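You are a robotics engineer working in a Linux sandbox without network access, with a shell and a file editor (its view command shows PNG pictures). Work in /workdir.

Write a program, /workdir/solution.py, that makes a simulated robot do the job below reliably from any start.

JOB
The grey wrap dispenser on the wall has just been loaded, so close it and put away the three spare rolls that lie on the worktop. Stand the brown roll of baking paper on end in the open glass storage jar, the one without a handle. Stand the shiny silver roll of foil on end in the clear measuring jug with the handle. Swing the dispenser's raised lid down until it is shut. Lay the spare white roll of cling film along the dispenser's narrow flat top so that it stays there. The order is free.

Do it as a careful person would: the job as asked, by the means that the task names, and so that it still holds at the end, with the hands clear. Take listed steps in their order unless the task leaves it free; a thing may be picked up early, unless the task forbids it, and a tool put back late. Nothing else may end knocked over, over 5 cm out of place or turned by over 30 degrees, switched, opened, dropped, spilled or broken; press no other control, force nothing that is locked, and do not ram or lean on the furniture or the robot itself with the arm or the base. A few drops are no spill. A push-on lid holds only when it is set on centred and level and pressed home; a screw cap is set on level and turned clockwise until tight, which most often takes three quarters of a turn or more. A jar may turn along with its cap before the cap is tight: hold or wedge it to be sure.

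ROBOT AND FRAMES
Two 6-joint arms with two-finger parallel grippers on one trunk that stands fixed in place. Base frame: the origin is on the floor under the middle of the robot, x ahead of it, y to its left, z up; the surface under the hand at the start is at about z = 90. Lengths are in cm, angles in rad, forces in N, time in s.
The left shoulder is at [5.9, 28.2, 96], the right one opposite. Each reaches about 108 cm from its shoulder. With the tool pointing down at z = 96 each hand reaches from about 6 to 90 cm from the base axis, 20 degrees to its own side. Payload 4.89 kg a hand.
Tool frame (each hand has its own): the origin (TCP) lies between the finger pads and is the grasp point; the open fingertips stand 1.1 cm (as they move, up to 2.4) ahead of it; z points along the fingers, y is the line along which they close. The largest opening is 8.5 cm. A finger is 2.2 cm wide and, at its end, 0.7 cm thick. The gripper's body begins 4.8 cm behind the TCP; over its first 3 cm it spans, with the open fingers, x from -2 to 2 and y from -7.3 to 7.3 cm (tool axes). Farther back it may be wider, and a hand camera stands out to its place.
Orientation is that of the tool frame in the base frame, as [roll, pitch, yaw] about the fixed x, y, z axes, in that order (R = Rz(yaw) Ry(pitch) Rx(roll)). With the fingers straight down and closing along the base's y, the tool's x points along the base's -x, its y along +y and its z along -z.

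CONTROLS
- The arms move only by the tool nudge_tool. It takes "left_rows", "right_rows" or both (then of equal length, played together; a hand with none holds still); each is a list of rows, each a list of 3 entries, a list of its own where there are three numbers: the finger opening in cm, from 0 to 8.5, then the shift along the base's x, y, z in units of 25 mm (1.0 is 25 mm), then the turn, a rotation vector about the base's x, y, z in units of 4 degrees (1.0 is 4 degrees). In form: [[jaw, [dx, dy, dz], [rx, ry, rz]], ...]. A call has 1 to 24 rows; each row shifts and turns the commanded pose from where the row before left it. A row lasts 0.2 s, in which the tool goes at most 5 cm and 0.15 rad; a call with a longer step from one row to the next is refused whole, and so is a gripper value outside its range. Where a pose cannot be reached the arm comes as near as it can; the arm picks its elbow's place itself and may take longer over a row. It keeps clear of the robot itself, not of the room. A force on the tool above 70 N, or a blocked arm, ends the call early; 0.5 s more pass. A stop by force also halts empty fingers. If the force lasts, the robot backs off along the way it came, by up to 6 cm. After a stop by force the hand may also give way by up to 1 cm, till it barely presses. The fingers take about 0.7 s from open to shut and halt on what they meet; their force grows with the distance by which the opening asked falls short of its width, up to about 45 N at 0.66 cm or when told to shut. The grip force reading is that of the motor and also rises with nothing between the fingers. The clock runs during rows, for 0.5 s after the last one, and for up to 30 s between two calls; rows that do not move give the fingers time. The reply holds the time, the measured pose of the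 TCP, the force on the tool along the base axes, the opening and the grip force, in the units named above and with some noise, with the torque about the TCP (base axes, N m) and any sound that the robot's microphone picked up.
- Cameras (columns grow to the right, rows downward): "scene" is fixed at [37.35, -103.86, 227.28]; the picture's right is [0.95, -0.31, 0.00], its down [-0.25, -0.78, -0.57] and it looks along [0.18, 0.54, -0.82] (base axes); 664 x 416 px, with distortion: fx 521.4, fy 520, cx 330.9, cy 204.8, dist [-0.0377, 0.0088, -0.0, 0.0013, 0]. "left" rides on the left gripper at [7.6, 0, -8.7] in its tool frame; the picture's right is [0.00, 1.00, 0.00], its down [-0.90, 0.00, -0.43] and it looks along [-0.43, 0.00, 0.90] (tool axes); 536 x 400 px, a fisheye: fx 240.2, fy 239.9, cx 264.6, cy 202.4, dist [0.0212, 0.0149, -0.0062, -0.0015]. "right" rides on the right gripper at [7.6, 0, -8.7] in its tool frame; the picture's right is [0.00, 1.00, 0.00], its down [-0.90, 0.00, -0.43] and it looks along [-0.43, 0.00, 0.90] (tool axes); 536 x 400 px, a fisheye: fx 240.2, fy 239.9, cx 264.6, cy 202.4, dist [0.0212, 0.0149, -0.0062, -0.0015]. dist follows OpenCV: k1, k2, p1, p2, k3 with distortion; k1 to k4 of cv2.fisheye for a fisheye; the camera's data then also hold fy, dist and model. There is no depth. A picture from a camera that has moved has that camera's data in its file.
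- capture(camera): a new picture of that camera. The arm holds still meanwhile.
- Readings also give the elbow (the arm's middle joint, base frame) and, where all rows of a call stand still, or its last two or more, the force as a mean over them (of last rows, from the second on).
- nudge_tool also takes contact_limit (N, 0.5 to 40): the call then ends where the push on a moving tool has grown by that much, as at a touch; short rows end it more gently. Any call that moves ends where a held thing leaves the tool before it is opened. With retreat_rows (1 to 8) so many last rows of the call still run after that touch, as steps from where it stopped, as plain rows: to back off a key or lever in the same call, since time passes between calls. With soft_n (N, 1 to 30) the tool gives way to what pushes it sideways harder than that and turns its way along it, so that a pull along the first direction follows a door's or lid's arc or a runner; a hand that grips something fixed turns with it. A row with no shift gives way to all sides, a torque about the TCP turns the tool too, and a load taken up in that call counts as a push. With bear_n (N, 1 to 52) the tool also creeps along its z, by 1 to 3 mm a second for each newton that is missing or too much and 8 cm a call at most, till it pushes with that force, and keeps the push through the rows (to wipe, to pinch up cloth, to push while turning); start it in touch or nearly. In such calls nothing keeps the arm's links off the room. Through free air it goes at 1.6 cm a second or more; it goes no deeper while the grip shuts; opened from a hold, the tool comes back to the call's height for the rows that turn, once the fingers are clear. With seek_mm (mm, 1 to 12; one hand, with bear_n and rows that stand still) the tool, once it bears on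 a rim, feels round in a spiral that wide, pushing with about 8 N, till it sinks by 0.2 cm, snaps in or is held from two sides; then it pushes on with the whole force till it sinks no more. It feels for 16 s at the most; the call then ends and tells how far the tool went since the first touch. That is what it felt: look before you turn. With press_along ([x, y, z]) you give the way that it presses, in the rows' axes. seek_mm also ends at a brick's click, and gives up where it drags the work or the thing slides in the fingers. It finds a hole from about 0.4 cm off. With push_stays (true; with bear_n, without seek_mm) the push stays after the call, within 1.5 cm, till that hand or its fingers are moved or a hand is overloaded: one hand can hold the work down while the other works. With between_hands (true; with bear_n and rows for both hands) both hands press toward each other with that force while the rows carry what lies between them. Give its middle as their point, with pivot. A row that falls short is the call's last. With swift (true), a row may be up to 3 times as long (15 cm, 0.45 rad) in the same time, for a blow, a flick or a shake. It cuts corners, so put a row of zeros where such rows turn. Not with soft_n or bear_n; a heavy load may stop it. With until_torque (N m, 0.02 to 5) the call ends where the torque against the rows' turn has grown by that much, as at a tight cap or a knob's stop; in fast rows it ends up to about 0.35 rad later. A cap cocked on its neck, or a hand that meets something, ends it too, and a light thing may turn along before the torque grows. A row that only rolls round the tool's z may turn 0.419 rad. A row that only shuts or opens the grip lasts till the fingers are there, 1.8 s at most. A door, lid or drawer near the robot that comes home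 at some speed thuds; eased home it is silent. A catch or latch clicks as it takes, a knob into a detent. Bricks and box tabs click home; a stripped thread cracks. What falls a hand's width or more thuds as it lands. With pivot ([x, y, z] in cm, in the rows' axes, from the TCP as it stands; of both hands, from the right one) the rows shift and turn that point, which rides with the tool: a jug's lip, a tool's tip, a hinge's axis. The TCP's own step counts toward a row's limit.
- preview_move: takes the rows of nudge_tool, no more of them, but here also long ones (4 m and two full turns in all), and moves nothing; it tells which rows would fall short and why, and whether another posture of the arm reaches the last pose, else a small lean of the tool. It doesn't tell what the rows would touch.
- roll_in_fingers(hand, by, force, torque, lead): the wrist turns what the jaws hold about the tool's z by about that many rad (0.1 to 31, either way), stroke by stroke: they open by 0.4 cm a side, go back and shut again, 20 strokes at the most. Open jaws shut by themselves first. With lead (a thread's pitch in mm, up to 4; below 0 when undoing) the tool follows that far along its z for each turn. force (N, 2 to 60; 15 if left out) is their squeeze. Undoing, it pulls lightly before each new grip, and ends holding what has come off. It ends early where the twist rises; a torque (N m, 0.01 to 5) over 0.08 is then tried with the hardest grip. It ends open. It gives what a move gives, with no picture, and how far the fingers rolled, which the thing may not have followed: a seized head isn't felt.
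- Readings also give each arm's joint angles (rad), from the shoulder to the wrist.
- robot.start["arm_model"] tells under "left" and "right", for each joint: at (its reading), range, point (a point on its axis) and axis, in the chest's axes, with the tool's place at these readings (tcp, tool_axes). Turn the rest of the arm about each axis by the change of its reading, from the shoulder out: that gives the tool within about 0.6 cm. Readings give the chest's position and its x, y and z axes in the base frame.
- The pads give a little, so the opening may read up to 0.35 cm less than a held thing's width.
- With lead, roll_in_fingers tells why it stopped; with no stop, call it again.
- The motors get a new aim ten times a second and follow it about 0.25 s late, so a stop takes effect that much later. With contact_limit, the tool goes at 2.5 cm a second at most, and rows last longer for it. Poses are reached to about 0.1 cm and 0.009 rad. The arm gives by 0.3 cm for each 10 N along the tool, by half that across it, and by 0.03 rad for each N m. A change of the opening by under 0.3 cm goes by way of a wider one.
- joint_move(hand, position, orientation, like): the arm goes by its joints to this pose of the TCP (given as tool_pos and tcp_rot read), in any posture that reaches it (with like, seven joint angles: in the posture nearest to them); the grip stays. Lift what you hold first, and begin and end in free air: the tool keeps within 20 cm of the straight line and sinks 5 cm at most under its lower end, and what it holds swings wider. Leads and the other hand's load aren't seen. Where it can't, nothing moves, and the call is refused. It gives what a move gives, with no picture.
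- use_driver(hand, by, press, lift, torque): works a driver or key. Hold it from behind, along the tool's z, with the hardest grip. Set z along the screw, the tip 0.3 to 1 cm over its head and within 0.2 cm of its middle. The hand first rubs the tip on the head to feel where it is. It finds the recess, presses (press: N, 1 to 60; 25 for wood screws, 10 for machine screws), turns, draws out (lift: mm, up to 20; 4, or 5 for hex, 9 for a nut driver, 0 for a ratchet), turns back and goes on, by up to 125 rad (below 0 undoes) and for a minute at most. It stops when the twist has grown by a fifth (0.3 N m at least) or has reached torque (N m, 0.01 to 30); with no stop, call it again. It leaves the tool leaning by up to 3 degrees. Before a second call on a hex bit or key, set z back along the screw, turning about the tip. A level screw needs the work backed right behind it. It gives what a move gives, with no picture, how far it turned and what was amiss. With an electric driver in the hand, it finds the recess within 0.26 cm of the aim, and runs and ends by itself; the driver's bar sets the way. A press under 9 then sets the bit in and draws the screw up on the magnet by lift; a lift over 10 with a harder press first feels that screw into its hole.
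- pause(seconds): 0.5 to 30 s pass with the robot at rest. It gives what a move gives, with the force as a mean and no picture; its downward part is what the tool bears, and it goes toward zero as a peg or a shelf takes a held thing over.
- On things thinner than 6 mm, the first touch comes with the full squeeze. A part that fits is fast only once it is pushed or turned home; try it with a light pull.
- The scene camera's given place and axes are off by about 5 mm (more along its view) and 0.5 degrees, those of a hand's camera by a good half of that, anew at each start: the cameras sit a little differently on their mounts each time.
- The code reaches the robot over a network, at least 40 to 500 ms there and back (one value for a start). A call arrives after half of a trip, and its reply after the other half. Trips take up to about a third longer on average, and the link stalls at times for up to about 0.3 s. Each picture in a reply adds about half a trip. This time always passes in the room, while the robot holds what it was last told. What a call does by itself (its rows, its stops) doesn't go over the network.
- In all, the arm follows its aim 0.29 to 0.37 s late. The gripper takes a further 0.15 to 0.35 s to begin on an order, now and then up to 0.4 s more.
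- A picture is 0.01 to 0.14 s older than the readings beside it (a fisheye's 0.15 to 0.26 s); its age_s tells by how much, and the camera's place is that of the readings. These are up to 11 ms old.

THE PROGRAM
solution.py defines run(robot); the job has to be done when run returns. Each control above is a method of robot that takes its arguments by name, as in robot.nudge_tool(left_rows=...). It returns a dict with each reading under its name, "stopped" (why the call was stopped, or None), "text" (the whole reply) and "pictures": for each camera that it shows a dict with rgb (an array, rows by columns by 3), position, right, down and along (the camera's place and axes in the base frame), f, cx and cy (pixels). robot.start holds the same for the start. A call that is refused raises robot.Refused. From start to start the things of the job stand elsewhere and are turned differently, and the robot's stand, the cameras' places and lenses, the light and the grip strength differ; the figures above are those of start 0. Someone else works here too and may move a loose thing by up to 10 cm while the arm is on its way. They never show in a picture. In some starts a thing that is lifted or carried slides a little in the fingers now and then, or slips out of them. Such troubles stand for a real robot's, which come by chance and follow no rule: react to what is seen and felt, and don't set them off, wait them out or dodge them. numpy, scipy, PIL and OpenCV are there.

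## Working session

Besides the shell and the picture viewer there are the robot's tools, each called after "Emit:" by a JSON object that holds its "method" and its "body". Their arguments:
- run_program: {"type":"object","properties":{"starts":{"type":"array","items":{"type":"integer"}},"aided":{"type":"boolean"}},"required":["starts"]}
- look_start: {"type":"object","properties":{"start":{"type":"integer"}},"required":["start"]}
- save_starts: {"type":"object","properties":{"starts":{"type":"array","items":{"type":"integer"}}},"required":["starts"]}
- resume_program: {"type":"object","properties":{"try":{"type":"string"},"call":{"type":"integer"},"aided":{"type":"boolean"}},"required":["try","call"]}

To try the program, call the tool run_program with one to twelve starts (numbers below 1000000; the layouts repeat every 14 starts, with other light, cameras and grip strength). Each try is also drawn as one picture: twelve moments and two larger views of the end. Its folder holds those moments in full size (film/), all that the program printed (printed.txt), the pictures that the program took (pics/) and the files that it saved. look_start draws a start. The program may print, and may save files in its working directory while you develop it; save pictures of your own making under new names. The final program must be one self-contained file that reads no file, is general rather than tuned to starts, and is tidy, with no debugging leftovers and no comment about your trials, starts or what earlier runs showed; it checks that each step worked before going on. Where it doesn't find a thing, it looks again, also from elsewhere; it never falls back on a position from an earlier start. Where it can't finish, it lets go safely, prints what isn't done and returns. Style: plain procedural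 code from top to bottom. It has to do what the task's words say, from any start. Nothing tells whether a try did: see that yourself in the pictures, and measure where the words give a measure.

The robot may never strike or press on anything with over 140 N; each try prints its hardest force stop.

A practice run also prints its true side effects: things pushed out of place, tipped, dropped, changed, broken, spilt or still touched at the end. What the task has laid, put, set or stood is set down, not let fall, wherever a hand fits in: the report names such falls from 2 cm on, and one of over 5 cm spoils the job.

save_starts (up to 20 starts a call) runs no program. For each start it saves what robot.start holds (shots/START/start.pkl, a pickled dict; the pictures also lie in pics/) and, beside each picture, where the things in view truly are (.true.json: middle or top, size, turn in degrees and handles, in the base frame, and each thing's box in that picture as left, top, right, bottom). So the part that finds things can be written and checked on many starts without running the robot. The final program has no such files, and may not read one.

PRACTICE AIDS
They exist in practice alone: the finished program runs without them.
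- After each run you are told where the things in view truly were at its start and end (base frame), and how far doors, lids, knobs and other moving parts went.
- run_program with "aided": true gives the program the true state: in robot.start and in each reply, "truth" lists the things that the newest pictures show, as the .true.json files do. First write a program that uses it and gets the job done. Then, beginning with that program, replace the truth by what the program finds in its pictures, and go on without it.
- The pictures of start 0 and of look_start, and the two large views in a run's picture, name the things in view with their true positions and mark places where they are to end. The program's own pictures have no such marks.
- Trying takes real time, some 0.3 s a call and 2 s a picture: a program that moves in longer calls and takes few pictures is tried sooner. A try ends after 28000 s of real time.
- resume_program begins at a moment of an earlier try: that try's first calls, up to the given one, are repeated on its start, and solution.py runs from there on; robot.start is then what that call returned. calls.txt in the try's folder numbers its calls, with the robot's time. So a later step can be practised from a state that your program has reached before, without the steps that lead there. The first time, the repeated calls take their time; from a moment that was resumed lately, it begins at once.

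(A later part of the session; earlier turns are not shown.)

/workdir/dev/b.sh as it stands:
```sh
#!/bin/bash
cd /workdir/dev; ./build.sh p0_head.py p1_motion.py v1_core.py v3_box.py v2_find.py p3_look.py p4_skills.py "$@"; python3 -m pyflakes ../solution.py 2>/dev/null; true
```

```bash
cd /workdir/dev; cat v1_core.py v3_box.py v2_find.py
```

```text
# ---------------------------------------------------------------- pictures

def project(view, points):
    """The pixels at which these points show."""
    x, y, z = np.moveaxis((points - view["position"]).astype(np.float32) @ view["axes"], -1, 0)
    k = view["dist"]
    if view["fisheye"]:
        radius = np.hypot(x, y) + 1e-6
        angle = np.minimum(np.arctan2(radius, z), 1.4)
        a2 = angle * angle
        scale = angle * (1 + a2 * (k[0] + a2 * (k[1] + a2 * (k[2] + a2 * k[3])))) / radius
        u, v = x * scale, y * scale
    else:
        z = np.maximum(z, np.hypot(x, y) / 1.6 + 1e-6)
        x, y = x / z, y / z
        r2 = x * x + y * y
        scale = 1 + r2 * (k[0] + r2 * (k[1] + r2 * k[4]))
        u = x * scale + 2 * k[2] * x * y + k[3] * (r2 + 2 * x * x)
        v = y * scale + k[2] * (r2 + 2 * y * y) + 2 * k[3] * x * y
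    return np.stack([u, v], -1) * view["focus"] + view["centre"]


def finger_balls(opening):
    """Balls in the tool frame that cover the gripper as its own camera sees it."""
    half = opening / 2
    finger = [[x, half + 0.45, z, 0.7] for x in (-0.6, 0.6) for z in np.arange(1.9 - 0.016 * opening ** 2, -2.5, -0.7)]
    links = np.linspace([0.3, half + 1.5, -2.9, 1.5], [0.3, 4.2, -7.5, 2.3], 6)
    knuckle = np.linspace([0.3, half + 0.5, -3.0, 1.5], [0.3, 1.4, -7.0, 1.7], 5)
    side = np.vstack([finger, links, knuckle])
    return np.vstack([side, side * [1, -1, 1, 1], [[0.5, 0, -7.2, 2.6]]])


def make_view(job, camera, picture):
    """A picture with its camera's geometry and a mask of where the robot does not block the sight."""
    view = {"camera": camera, "position": np.array(picture["position"]), "fisheye": picture["model"] == "fisheye",
            "axes": np.array([picture["right"], picture["down"], picture["along"]], np.float32).T,
            "focus": np.float32([picture["f"], picture["fy"]]), "centre": np.float32([picture["cx"], picture["cy"]]),
            "dist": np.float32(picture["dist"]), "colour": np.log(np.float32(picture["rgb"]) + 12)}
    rows, columns = np.indices(picture["rgb"].shape[:2])
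    off_axis = np.hypot(columns - picture["cx"], rows - picture["cy"]) / picture["f"]
    view["clear"] = np.float32(off_axis < (1.08 if view["fisheye"] else 9))
    if camera in HANDS:
        return hiding(view, carried(job, camera, finger_balls(job["now"][camera + "_grip_width"])))
    arms = [arm_balls(hand, joints_of(job, hand)) for hand in HANDS]
    return hiding(view, np.vstack([np.c_[centres[0], radii] for centres, radii, _ in arms]))


def carried(job, hand, balls):
    """Balls in the tool frame, brought into the base frame."""
    place, axes = pose_of(job, hand)
    return np.c_[place + balls[:, :3] @ axes.T, balls[:, 3]]


def hiding(view, balls):
    """The view without the pixels that these balls cover."""
    clear = view["clear"].copy()
    for centre, radius in zip(balls[:, :3], balls[:, 3]):
        sight = unit(centre - view["position"])
        if sight @ view["axes"][:, 2] > 0.2:
            cv2.fillPoly(clear, [np.int32(np.round(project(view, circle(centre, sight, radius, 12))))], 0)
    return dict(view, clear=cv2.erode(clear, np.ones((5, 5), np.uint8), borderValue=0), edges={})


def circle(centre, normal, radius, count):
    """A closed polygon round `normal`."""
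    first = unit(np.cross(normal, [0.31, 0.83, 0.47]))
    angles = np.linspace(0, 2 * np.pi, count + 1)[:, None]
    return centre + radius * (np.cos(angles) * first + np.sin(angles) * np.cross(normal, first))


def sample(image, pixels):
    """The image at these pixels (an array of rows of them); zero outside it."""
    return np.concatenate([cv2.remap(image, pixels[i:i + 30000], None, cv2.INTER_LINEAR)
                           for i in range(0, len(pixels), 30000)])


def edge_field(view, blur, tone):
    """For each pixel the direction of the brightness slope, once and doubled; faint slopes fade out."""
    if (blur, tone) not in view["edges"]:
        mix, faint = tone
        smooth = cv2.GaussianBlur(view["colour"] @ np.float32(mix), (0, 0), blur)
        down, right = np.gradient(smooth * blur)
        size = right ** 2 + down ** 2 + faint ** 2
        single = np.dstack([right, down]) / np.sqrt(size)[..., None]
        doubled = cv2.GaussianBlur(np.dstack([right ** 2 - down ** 2, 2 * right * down]) / size[..., None], (0, 0), blur)
        view["edges"][blur, tone] = np.dstack([single, doubled]) * view["clear"][..., None]
    return view["edges"][blur, tone]


def match(view, strokes, blur, tone):
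    """How well a sketch lies on the picture's edges: the evidence and the length in sight, in pixels.

    A stroke is (lines, step, edge): one polyline for each pose that is tried, the weight of a step
    from dark to bright toward sight x direction, and the weight of an edge of any kind."""
    field = edge_field(view, blur, tone)
    evidence, in_sight = 0.0, 0.0
    for lines, step, edge in strokes:
        pixels = project(view, lines)
        middles = (pixels[:, 1:] + pixels[:, :-1]) / 2
        u, v = np.moveaxis(np.diff(pixels, axis=1), -1, 0)
        length = np.hypot(u, v) + 1e-6
        middles[length > 90] = -9
        right, down, straight, slanted = np.moveaxis(sample(field, middles), -1, 0)
        aligned = (straight * (v * v - u * u) - 2 * slanted * u * v) / length
        evidence += (step * (down * u - right * v) + edge * aligned).sum(1)
        in_sight += ((np.abs(step) + np.maximum(edge, 0)) * length * sample(view["clear"], middles)).sum(1)
    return evidence, in_sight


def score(views, sketch, poses, blur, tone):
    """The mean agreement, from -1 to 1, of the sketch at each pose with the pictures."""
    scores = []
    for batch in np.array_split(poses, len(poses) // 4000 + 1):
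        evidence, in_sight = np.sum([match(view, sketch(view, batch), blur, tone) for view in views], 0)
        scores.append(evidence / (in_sight + 120 * len(views) ** 0.5))
    return np.concatenate(scores)


def refine(views, sketch, pose, spread, tone, blurs=(2.0, 1.4, 1.0, 1.0, 1.0)):
    """The best pose within about `spread` of this one, and its score."""
    random = np.random.default_rng(2)
    for round_number, blur in enumerate(blurs):
        steps = random.uniform(-1, 1, (40 * len(pose), len(pose))) * spread * 0.55 ** round_number
        poses = np.vstack([pose, pose + steps])
        scores = score(views, sketch, poses, blur, tone)
        pose = poses[np.argmax(scores)]
    return pose, scores.max()


def best_of(views, sketch, poses, tone):
    """The best of these poses, and its score."""
    scores = score(views, sketch, poses, 1.2, tone)
    return poses[np.argmax(scores)], scores.max()


def peaks(poses, scores, apart, count):
    """The best poses that differ from each other by more than `apart` in some entry."""
    found = []
    while len(found) < count and len(poses):
        found.append(poses[np.argmax(scores)])
        others = (np.abs(poses - found[-1]) > apart).any(1)
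        poses, scores = poses[others], scores[others]
    return found


def grid(*ranges):
    return np.stack(np.meshgrid(*ranges, indexing="ij"), -1).reshape(-1, len(ranges))


def at_worktop(xy, height=0.0):
    return np.concatenate([xy[..., :2], np.full_like(xy[..., :1], WORKTOP + height)], -1)


def over_worktop(job, places):
    inward = places[:, :2] @ job["edge"]["inward"][:2] - job["edge"]["distance"]
    return (inward > 0) & (inward < WORKTOP_DEPTH - 4)


def tube_sides(view, lines, radius, step, edge):
    """The strokes of the two sides of a round bar along these straight lines; `step` if it is dark."""
    across = unit(np.cross(lines - view["position"], lines[:, -1:] - lines[:, :1]))
    return [(lines + way * radius * across, way * step, edge) for way in (1, -1)]


# ---------------------------------------------------------------- finding the dispenser

def wall_axes(yaw):
    """Into the wall, along it and up."""
    return np.stack([heading(yaw), heading(yaw + np.pi / 2), heading(yaw) * 0 + UP], -1)


def on_wall(poses, start, end, count):
    """A line given in the dispenser's frame, for poses (x, y, z, yaw) of the middle of its top rear edge."""
    return poses[:, None, :3] + np.linspace(start, end, count) @ wall_axes(poses[:, 3]).transpose(0, 2, 1)


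def wall_sketch(view, poses):
    """The worktop's front edge, the crease at its back and the upper edge of the tiles."""
    level = poses * [1, 1, 0, 1] + [0, 0, WORKTOP, 0]
    return [(on_wall(level, [-out, -70, up], [-out, 70, up], 21), step, 0.5)
            for out, up, step in ((WORKTOP_DEPTH, 0, 0.6), (1.8, 0, -0.7), (0.8, 2.3, 0.7), (0.8, 11.6, 0.6))]


def body_sketch(view, poses):
    """The outline of the dispenser's dark body against the wall."""
    eye = np.einsum("ni,nij->nj", view["position"] - poses[:, :3], wall_axes(poses[:, 3]))
    top, front = eye[:, 2:] > 0, -BOX_DEPTH
    strokes = []

    def add(start, end, count, shows):
        strokes.append((on_wall(poses, start, end, count), 1.0 * shows, 0.4 * np.abs(shows)))

    add([0, -BOX_HALF_WIDTH, 0], [0, BOX_HALF_WIDTH, 0], 11, 1 * top)
    add([front, -BOX_HALF_WIDTH, 0], [front, BOX_HALF_WIDTH, 0], 11, 1 - 0.4 * top)
    for way in (1, -1):
        y, side = way * BOX_HALF_WIDTH, way * eye[:, 1:2] > BOX_HALF_WIDTH
        add([0, y, 0], [0, y, -BOX_HEIGHT], 7, way * side)
        add([front, y, 0], [front, y, -BOX_HEIGHT], 7, way * ~side)
        add([0, y, 0], [front, y, 0], 3, way * (1 * top - side))
        add([0, y, -BOX_HEIGHT], [front, y, -BOX_HEIGHT], 3, way * side)
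    return strokes


def lid_sketch(box):
    """The lid's free edges; poses are the angle by which it is open."""
    def sketch(view, poses):
        hinge = np.array([-HINGE_OUT, 0, -HINGE_DOWN])
        arm = np.stack([-np.sin(poses), 0 * poses, -np.cos(poses)], -1)
        lines = [hinge + LID_LENGTH * arm + np.linspace([0, -BOX_HALF_WIDTH, 0], [0, BOX_HALF_WIDTH, 0], 15)]
        lines += [hinge + np.linspace(2, LID_LENGTH, 7)[:, None] * arm + [0, y, 0] for y in (-BOX_HALF_WIDTH, BOX_HALF_WIDTH)]
        return [(box["origin"] + line @ box["axes"].T, 0.0, 1.0) for line in lines]
    return sketch


def fit_dispenser(views):
    """Find the wall first and then the dispenser on it; returns its pose and the score."""
    distance, yaw = grid(np.arange(70, 150, 1.0), np.radians(np.arange(-80, 80, 1.0))).T
    walls = np.c_[distance[:, None] * heading(yaw), yaw]
    fits = []
    for wall in peaks(walls, score(views, wall_sketch, walls, 1.6, PALE_TONE), [6, 6, 1, 0.08], 3):
        along, height = grid(np.arange(-120, 120, 1.2), np.arange(WORKTOP + 25, WORKTOP + 65, 1.2)).T
        poses = wall + np.c_[along[:, None] * heading(wall[3] + np.pi / 2) + height[:, None] * UP, 0 * along]
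        best = poses[np.argmax(score(views, body_sketch, poses, 2.5, DARK_TONE))]
        fits.append(refine_dispenser(views, best))
    return max(fits, key=lambda fit: fit[1])


def refine_dispenser(views, pose):
    def sketch(view, poses):
        return body_sketch(view, poses) + [(line, 0.12 * step, 0.12 * edge) for line, step, edge in wall_sketch(view, poses)]
    pose = refine(views, sketch, pose, np.array([2, 2, 1.2, 0.025]), DARK_TONE, (2.0, 1.6, 1.2, 1.0, 1.0, 1.0))[0]
    return pose, score(views, body_sketch, pose[None], 1.6, DARK_TONE)[0]


# ---------------------------------------------------------------- finding the vessels

def vessel_sketch(name):
    """Foot, rim and sides of a glass vessel, which is a little darker than the worktop; poses are x, y."""
    foot, rim, height = (VESSELS[name][key] for key in ("foot", "rim", "height"))
    angles = np.linspace(-np.pi, np.pi, 25)
    up = np.linspace(0, 1, 7)[:, None]

    def sketch(view, poses):
        feet = at_worktop(poses)[:, None]
        eye = view["position"] - feet
        facing = np.arctan2(eye[..., 1], eye[..., 0])
        radius_at_eye = foot + (rim - foot) * eye[..., 2] / height
        side = np.arccos(np.clip(radius_at_eye / np.linalg.norm(eye[..., :2], axis=-1), -1, 1))
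        near = np.abs(angles[1:] + angles[:-1]) / 2 < side
        ring = heading(facing + angles)
        strokes = [(feet + foot * ring, 0.6 * near, 0.5), (feet + height * UP + rim * ring, 0.4 * ~near, 0.7)]
        for way in (1, -1):
            line = feet + up * height * UP + (foot + up * (rim - foot)) * heading(facing + way * side)
            strokes.append((line, way * 0.5 * (side > 0), 0.6 * (side > 0)))
        if name == "jug":
            width = 1.4 * np.linalg.norm(eye, axis=-1, keepdims=True) / view["focus"][0] + 0.1
            strokes += [(feet + (JUG_RING + way * width) * ring, way * 1.0, 0.0) for way in (1, -1)]
        return strokes
    return sketch


def fit_vessel(job, views, name, middle, reach):
    """The foot of the vessel where it fits best within `reach` of a point, and the score."""
    steps = np.arange(-reach, reach + 0.1, 0.9)
    places = middle[:2] + grid(steps, steps)
    usable = over_worktop(job, places) & (np.linalg.norm(places - middle[:2], axis=1) <= reach)
    for other in set(job["vessels"]) - {name}:
        usable &= np.linalg.norm(places - job["vessels"][other]["foot"][:2], axis=1) > 8
    sketch, places = vessel_sketch(name), np.vstack([middle[:2], places[usable]])
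    starts = peaks(places, score(views, sketch, places, 1.6, GLASS_TONE), 3.0, 6)
    xy, quality = max((refine(views, sketch, start, 1.2, GLASS_TONE) for start in starts), key=lambda fit: fit[1])
    return at_worktop(xy), quality


def handle_sketch(foot):
    """The jug's handle, a flat strap, and the spout opposite; poses are the handle's direction."""
    def sketch(view, poses):
        out, side = heading(poses), heading(poses + np.pi / 2)
        spout = np.array([[5.95], [6.35], [7.2], [6.35], [5.95]]) * heading(poses + np.pi + np.linspace(-0.56, 0.56, 5))
        strokes = [(foot + VESSELS["jug"]["height"] * UP + spout, 0.35, 0.4)]
        for line in (foot + 13.6 * UP + np.linspace(6.2, HANDLE_OUT - 0.8, 4)[:, None] * out,
                     foot + HANDLE_OUT * out + np.linspace(12.8, 2.8, 7)[:, None] * UP):
            across = unit(np.cross(line - view["position"], line[:, -1:] - line[:, :1]))
            half_width = 0.55 + 0.65 * np.abs((across * side).sum(-1, keepdims=True))
            strokes += tube_sides(view, line, half_width, 0.7, 0.6)
        return strokes
    return sketch


# ---------------------------------------------------------------- finding the rolls

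def roll_sketch(placing, step, detailed=True):
    """Sides and ends of a roll; `placing` turns poses into its centres and axes.

    `step` is the weight given to the roll being brighter than the shade beside it."""
    def sketch(view, poses):
        centres, axes = (part[:, None] for part in placing(poses))
        half = np.linspace(-1, 1, 17 if detailed else 8)[:, None] * ROLL_LENGTH / 2
        strokes = tube_sides(view, centres + half * axes, ROLL_RADIUS, -step, 1 - step)
        for way in (1, -1) if detailed else ():
            end = centres + way * ROLL_LENGTH / 2 * axes
            across = unit(np.cross(end - view["position"], axes))
            facing = np.sign(((view["position"] - end) * axes).sum(-1, keepdims=True) * way)
            angles = np.linspace(0.3, np.pi - 0.3, 6)[:, None]
            arc = np.cos(angles) * across + np.sin(angles) * facing * np.cross(axes, across)
            strokes.append((end + ROLL_RADIUS * arc, 0.0, 2.0))
            strokes += tube_sides(view, end + way * np.linspace(0.7, 4, 4)[:, None] * axes, ROLL_RADIUS, 0.0, -0.5)
        return strokes
    return sketch


def lying_near(centre, yaw):
    """Rolls on the worktop; poses are the shifts along and across a guess and the turn from it."""
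    def placing(poses):
        shifted = centre + poses[..., :1] * heading(yaw) + poses[..., 1:2] * heading(yaw + np.pi / 2)
        return at_worktop(shifted, ROLL_RADIUS), heading(yaw + poses[..., 2])
    return placing


def roll_poses(job, middle, reach):
    """Poses (x, y, direction) of a roll that cover the worktop within `reach` of a point."""
    along, aside, yaw = grid(np.arange(-reach, reach, 4.0), np.arange(-reach, reach, 0.9), np.arange(36) * np.pi / 36).T
    places = middle + along[:, None] * heading(yaw) + aside[:, None] * heading(yaw + np.pi / 2)
    return np.c_[places[:, :2], yaw][over_worktop(job, places) & (np.hypot(along, aside) < reach)]


def roll_candidates(views, poses, brown, count, others=()):
    """The best fits of a lying roll among these poses, best first; `others` are rolls found before."""
    tone, step = (BROWN_TONE, 0.65) if brown else (FAINT_TONE, 0.15)
    rough = roll_sketch(lambda poses: (at_worktop(poses, ROLL_RADIUS), heading(poses[:, 2])), step, detailed=False)
    scores = score(views, rough, poses, 2.0, tone)
    best = np.argsort(-scores)[:6000]
    fits = []
    for start in peaks(poses[best], scores[best], [7, 7, 0.3], count):
        placing = lying_near(at_worktop(start), start[2])
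        near = grid(np.arange(-9, 9.1, 0.6), np.linspace(-1.2, 1.2, 7), np.linspace(-0.06, 0.06, 5))
        sketch = roll_sketch(placing, step)
        pose = near[np.argmax(score(views, sketch, near, 1.6, tone))]
        pose, quality = refine(views, sketch, pose, np.array([0.8, 0.5, 0.03]), tone, (1.2, 1.0))
        pose = refine(views, roll_sketch(placing, max(step, 0.5)), pose, np.array([1.0, 1.6, 0.04]), tone)[0]
        fits.append(dict(zip(("centre", "axis"), placing(pose)), quality=quality))
    rolls = []
    for fit in sorted(fits, key=lambda fit: -fit["quality"]):
        if all(np.linalg.norm(roll_balls(roll)[:, :3] - fit["centre"], axis=1).min() > 3.2 for roll in (*others, *rolls)):
            rolls.append(fit)
    return rolls


def shine(views, roll):
    """How strong a streak of light runs along the roll, and how much bluer it is than the worktop."""
    lines = roll["centre"] + np.linspace(-13, 13, 27)[:, None] * roll["axis"]
    profiles = []
    for view in views:
        across = unit(np.cross(lines - view["position"], roll["axis"]))
        pixels = np.float32(project(view, lines + np.linspace(-2.6, 2.6, 53)[:, None, None] * ROLL_RADIUS * across))
        profiles.append(sample(view["colour"], pixels)[:, sample(view["clear"], pixels).min(0) > 0.9])
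    profile = np.concatenate(profiles, 1)
    if not profile.size:
        return 0.0
    grey, blue = profile[15:38].mean(2), profile[..., 2] - profile[..., 0]
    streak = (grey[4:-4] - (grey[:-8] + grey[8:]) / 2).max(0).mean()
    return streak + 2 * np.median(blue[19:34].mean(0) - blue[[0, 1, -2, -1]].mean(0))


def in_fingers(job, hand):
    """The held roll; poses are how far it has swung about the closing axis and lies off the middle."""
    place, axes = pose_of(job, hand)
    grip = job["held"][hand]

    def placing(poses):
        swung = axes @ turn(poses[:, :1] * [0, 1, 0])
        return place + swung @ grip["centre"] + poses[:, 1:2] * axes[:, 1], swung @ grip["axis"]
    return placing


def tip_sketch(placing, step):
    """The end of a roll that points away from the camera; the poses' third entry adds to its radius."""
    def sketch(view, poses):
        centres, axes = (part[:, None] for part in placing(poses))
        end, radius = centres + ROLL_LENGTH / 2 * axes, ROLL_RADIUS + poses[:, 2:, None]
        across = unit(np.cross(end - view["position"], axes))
        angles = np.linspace(0.1, np.pi - 0.1, 9)[:, None]
        arc = end + radius * (np.cos(angles) * across - np.sin(angles) * np.cross(axes, across))
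        before, beyond = (end + np.linspace(start, start + 4, 5)[:, None] * axes for start in (-4, 1))
        return [(arc, -2 * step, 2 * (1 - step)), *tube_sides(view, before, radius, -step, 1 - step),
                *tube_sides(view, beyond, radius, step / 2, (step - 1) / 2)]
    return sketch
```

```bash
cd /workdir/dev; cat dbg2.py vt.py lg.py build.sh sub.py; sed -i 's#2>/dev/null$#2>/dev/null; true#' b.sh; cp ../solution.py good_v1.py; cat ../runs/016_start2/log.txt | cut -c1-220 | head -80
```

```text
# ======== debugging wrappers
import pickle, sys, time
RECORDS, TRUTH, JOB = [], {}, [None]
NAMES = {"paper": "new baking paper roll", "foil": "new kitchen foil roll", "film": "new cling film roll",
         "jar": "glass storage jar", "jug": "measuring jug"}
LOG = open("log.txt", "w")
_print = print
def log(*a):
    t = JOB[0]["now"]["t"] if JOB[0] else 0
    _print(f"{t:.0f}", *[np.round(x, 2) if isinstance(x, (float, np.floating, np.ndarray)) else x for x in a], file=LOG, flush=True)
def print(*a):
    log("PRINT", *a); _print(f"[{JOB[0]['now']['t']:.0f}]", *a)
def absorb(reply):
    for thing in reply.get("truth", []):
        TRUTH[thing["name"]] = thing
def wrap(name, after):
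    inner = globals()[name]
    def outer(*a, **k):
        r = inner(*a, **k)
        try: after(r, *a, **k)
        except Exception as e: log("dbg", name, repr(e))
        return r
    globals()[name] = outer
def caller():
    f, out = sys._getframe(2), []
    while f and len(out) < 2:
        if f.f_code.co_name not in ("outer", "<listcomp>", "<genexpr>", "photograph", "<lambda>"): out.append(f.f_code.co_name)
        f = f.f_back
    return "/".join(out)
def photograph(job, camera):
    take_reply(job, job["robot"].pause(seconds=0.5))
    reply = job["robot"].capture(camera=camera); absorb(reply)
    by = (lambda: caller())()
    RECORDS.append({"camera": camera, "by": by, "truth": dict(TRUTH), "seen": reply.get("truth"),
                    "now": {k: v for k, v in job["now"].items() if k not in ("pictures", "text", "arm_model")},
                    "held": {h: dict(g) for h, g in job["held"].items()}, "pic": dict(reply["pictures"][camera]),
                    "job": pickle.loads(pickle.dumps({k: job.get(k) for k in ("dispenser", "edge", "vessels", "rolls")}))})
    log("PIC", len(RECORDS) - 1, camera, by)
    return make_view(job, camera, reply["pictures"][camera])
def box_err(p):
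    t = TRUTH.get("dispenser top")
    if not t: return p
    y = np.radians(t["yaw"] + 90.0)
    return np.r_[(p[:3] - np.array(t["top"]) - 3.1 * heading(y)) @ wall_axes(y), np.degrees(p[3] - y)]
def ves_err(n, foot):
    t = TRUTH.get(NAMES[n])
    return foot[:2] - (np.array(t["centre"])[:2] - (1.42 * heading(np.radians(t["yaw"] * 1.0))[:2] if n == "jug" else 0)) if t else foot[:2]
def roll_err(r):
    ts = [(np.linalg.norm(r["centre"] - TRUTH[NAMES[n]]["centre"]), n) for n in GRIP_OPENING if NAMES[n] in TRUTH]
    return f"{min(ts)[1]} {min(ts)[0]:.1f}" if ts and min(ts)[0] < 5 else str(r["centre"][:2].round(1))
wrap("fit_dispenser", lambda r, v: log("far box", box_err(r[0]), r[1]))
wrap("refine_dispenser", lambda r, v, p: len(v) == 2 and log("close box", box_err(r[0]), r[1]))
wrap("note_dispenser", lambda r, j, p: log("box", box_err(p)))
wrap("fit_vessel", lambda r, j, v, n, m, reach: log("  vessel", n, reach, ves_err(n, r[0]), r[1]))
wrap("note_vessel", lambda r, j, v, n, f: n == "jug" and log("  handle", np.degrees(np.arctan2(*j["vessels"][n]["handle"][1::-1])), TRUTH.get(NAMES[n], {}).get("yaw")))
wrap("roll_candidates", lambda r, v, *a: log("  rolls", *[f"| {roll_err(x)} q{x['quality']:.2f} s{shine(v, x):.2f}" for x in r[:3]]))
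wrap("best_of", lambda r, v, s, p, t: log("  best", s.__qualname__.split(".")[0], r[0], r[1]))
wrap("see_how_held", lambda r, j, v, h: log("  slant", np.degrees(np.arctan2(j["held"][h]["axis"][0], j["held"][h]["axis"][2]))))
wrap("plan_pick", lambda r, *a: log("pick", r[0], np.degrees(np.arctan2(r[1]["axis"][0], r[1]["axis"][2])), r[1]["centre"] @ r[1]["axis"]))
wrap("choose_placing", lambda r, *a: log("  placing", r))
wrap("is_done", lambda r, j, n: log("DONE?", n, r))
def _rows(r, j, h, poses, o):
    absorb(j["now"]); n = j["now"]
    heard = re.search(r"heard:.*", n["text"])
    if r or heard or h in j["held"] and not o:
        log("   ", h, pose_of(j, h)[0].round(1), "w", n[h + "_grip_width"], "F", n[h + "_finger_force"], n[h + "_wrist_force"], (r or "")[:75], heard[0] if heard else "")
wrap("play_rows", _rows)
_attempt, _run = attempt, run
def attempt(job, *a):
    JOB[0] = job
    return _attempt(job, *a)
def run(robot):
    absorb(robot.start)
    try:
        _run(robot)
        _print("finished", JOB[0]["now"]["t"], "cpu", round(time.process_time()))
    finally:
        pickle.dump(RECORDS, open("records.pkl", "wb"))
import sys,time,warnings;warnings.filterwarnings('ignore')
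sys.path.insert(0,'/workdir/dev')
from rec import *
for _f in ['p0_head.py','dbg.py','p1_motion.py','v1_core.py']+[f for f in ['v2_find.py','v3_box.py'] if glob.glob('/workdir/dev/'+f)]:
    exec(compile(open('/workdir/dev/'+_f).read(),_f,'exec'))
def V(r):
    v=make_view({'now':r['now']},r['camera'],r['pic']);v['rgb']=r['pic']['rgb'];return v
def tbox(T):
    t=T["dispenser top"];n=heading(np.radians(t["yaw"]+90.0))
    return {"origin":np.array(t["top"])+3.1*n,"axes":np.stack([n,np.cross(UP,n),UP],-1),"lid":LID_RAISED}
def tves(T,name):
    t=T[NAMES[name]];p=np.array(t['centre'][:2]+[90.]);y=np.radians(t['yaw']*1.)
    return (p-1.42*heading(y) if name=='jug' else p),y
def alltruth(R):
    T={}
    for r in R[::-1]:
        for t in r['seen'] or []:T[t['name']]=t
    return T
def draw(v,strokes,im=None,sc=2,col=(255,0,0)):
    if im is None:im=cv2.resize(v['rgb'],None,fx=sc,fy=sc,interpolation=cv2.INTER_CUBIC)
    for lines,s,e in strokes:
        px=(project(v,lines[:1])[0]+0.5)*sc-0.5;s=np.broadcast_to(s,(len(lines),len(px)-1))[0];e=np.broadcast_to(e,(len(lines),len(px)-1))[0]
        for a,b,si,ei in zip(px,px[1:],s,e):
            if si or ei:cv2.line(im,tuple(np.int32((0.65*a+0.35*b)*8)),tuple(np.int32((0.35*a+0.65*b)*8)),col if si else (0,0,255),1,cv2.LINE_AA,3)
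    return im
def crop(v,im,p,size,sc=2):
    return cv2.getRectSubPix(im,(size,size),tuple(map(float,project(v,np.array(p))*sc)))
def tjob(T):
    b=tbox(T);return {'dispenser':b,'edge':{'inward':b['axes'][:,0],'distance':b['origin']@b['axes'][:,0]-72.8}}
def troll(T,n):
    t=T[NAMES[n]];return {'centre':np.array(t['centre']),'axis':tbox(T)['axes'][:,0]}
import sys,re,glob
for d in sorted(glob.glob(f'/workdir/runs/{sys.argv[1]}_start*')):
    print('==',d.split('/')[-1])
    out=[]
    for l in open(d+'/log.txt'):
        l=re.sub(r'\s+',' ',l.strip())
        if re.search(sys.argv[2] if len(sys.argv)>2 else 'PRINT',l):out.append(l[:150])
    print(*out,sep='\n' if len(sys.argv)<4 else ' ; ')
#!/bin/bash
cd /workdir/dev; cat "$@" > ../solution.py; python3 -m py_compile ../solution.py && wc -l ../solution.py
def sub(f,a,b,n=1):
    f='/workdir/dev/'+f;s=open(f).read();assert s.count(a)==n,(f,a,s.count(a));open(f,'w').write(s.replace(a,b))
6 PIC 0 left look_at/find_dispenser
13 PIC 1 right look_at/find_dispenser
14 PIC 2 scene find_dispenser/attempt
14 far box [ 0.42  0.24 -0.21  0.42] 0.74
14 box [ 0.42  0.24 -0.21  0.42]
22 PIC 3 right look_at/look_at_dispenser
30 PIC 4 left look_at/look_at_dispenser
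30 close box [ 0.    0.04 -0.28  0.31] 0.76
30 box [ 0.    0.04 -0.28  0.31]
35 PIC 5 left look_at/survey
38 PIC 6 left look_at/survey
42 PIC 7 left look_at/survey
49 PIC 8 right look_at/survey
49   vessel jug 85 [-0.14 -0.03] 0.53
49   best handle_sketch [2.2] 0.15
49   handle 126.0 64.0
49   vessel jar 85 [-0.42  0.31] 0.64
49   rolls | paper 0.4 q0.70 s-1.12
49   rolls | film 0.8 q0.56 s0.17 | foil 0.3 q0.53 s0.29 | paper 4.8 q0.40 s0.64
80     left [ 85.   15.7 119.5] w 0.02 F 28.5 [-0.3, -0.2, -0.4]  heard: click
83     left [ 86.2  15.8 119.5] w 0.02 F 28.7 [-0.1, 0.3, 0.5] stopped in row 11 (left hand): the force on the tool changed by as much as  
83 box [ 0.    0.04 -0.28  0.31]
89 PIC 9 left look_at/look_at_dispenser
89   best lid_sketch [0.07] 0.59
89 DONE? lid True
89 pick left 90.0 0.0
98 PIC 10 left pick_roll/lay_film
98   rolls | film 0.2 q0.68 s0.21
101 PIC 11 left pick_roll/lay_film
101   rolls | film 0.3 q0.72 s0.25
112     left [ 61.3  12.9 113.8] w 3.41 F 22.8 [0.0, 1.2, -1.6]  
112   placing (1, 0, 0.7)
116     left [ 80.5  15.7 136.8] w 3.41 F 23.2 [-0.3, 0.0, -0.4]  
118     left [ 89.4  15.8 136.8] w 3.41 F 23.2 [-0.5, -0.4, -1.2]  
122     left [ 92.1  15.9 136. ] w 3.41 F 23.0 [-1.2, 0.4, -1.7] stopped in row 21 (left hand): the force on the tool changed by as much as  
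123     left [ 91.8  15.8 136. ] w 3.41 F 23.3 [0.0, 0.3, -1.5]  
126     left [ 91.8  15.8 135.3] w 3.41 F 23.3 [0.2, -0.1, 0.8] stopped in row 8 (left hand): the force on the tool changed by as much as w 
126     left [ 91.9  15.8 135.7] w 3.41 F 22.3 [0.6, 0.3, -0.8]  
145 PIC 12 left look_at/look_at_dispenser
145   best roll_sketch [-1.7  0.  -0.   0. ] 0.57
145 DONE? film True
145 pick left 42.0 2.0
152 PIC 13 left pick_roll/stand_roll
152   rolls | foil 0.7 q0.53 s0.57
152   vessel jug 1.5 [-0.25  0.22] 0.54
152   vessel jug 13 [-0.25  0.22] 0.54
152   handle 126.0 64.0
155 PIC 14 left pick_roll/stand_roll
155   rolls | foil 0.4 q0.54 s0.59
155   vessel jug 1.5 [-0.2   0.09] 0.44
155   vessel jug 13 [-0.2   0.09] 0.44
155   handle 126.0 64.0
166     left [ 46.8   2.2 113.8] w 3.47 F 6.3 [-0.3, 0.2, -1.7]  
166   placing 3.4
172     left [ 37.9   0.3 124.9] w 3.47 F 7.4 [-1.4, -0.3, -2.3]  
173 PIC 15 left look_into/stand_roll
173   slant 40.85
173   vessel jug 1.5 [0.34 0.1 ] 0.57
173   vessel jug 13 [0.38 0.1 ] 0.57
173   handle 126.0 64.0
173   placing 3.4
176     left [ 30.3 -15.5 124.8] w 3.47 F 6.8 [-0.3, 0.3, -1.6]  
177 PIC 16 left lower_into/stand_roll
177   slant 42.57
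178     left [ 30.3 -15.4 125. ] w 3.47 F 6.6 [-0.4, 0.4, -1.8]  
184 PIC 17 left lower_into/stand_roll
184   vessel jug 1.5 [ 0.24 -0.08] 0.37
194     left [ 30.2 -15.4 107. ] w 3.47 F 6.5 [-0.3, -0.6, -0.1] stopped in row 15 (left hand): the force on the tool changed by as much as  
208 PIC 18 left look_at/roll_stands_in
208   best roll_sketch [-0.93 -0.93 -0.8  -1.6 ] 0.4
208   vessel jug 1.5 [-0.26  0.22] 0.42
208 DONE? foil True
208 pick left 42.0 4.5
212 PIC 19 left pick_roll/stand_roll
212   rolls | paper 0.5 q0.69 s-1.12
212   vessel jar 1.5 [-0.49  0.86] 0.52
212   vessel jar 13 [-0.49  0.86] 0.52
216 PIC 20 left pick_roll/stand_roll
216   rolls | paper 0.7 q0.70 s-1.10
216   vessel jar 1.5 [-0.45  0.76] 0.5
```

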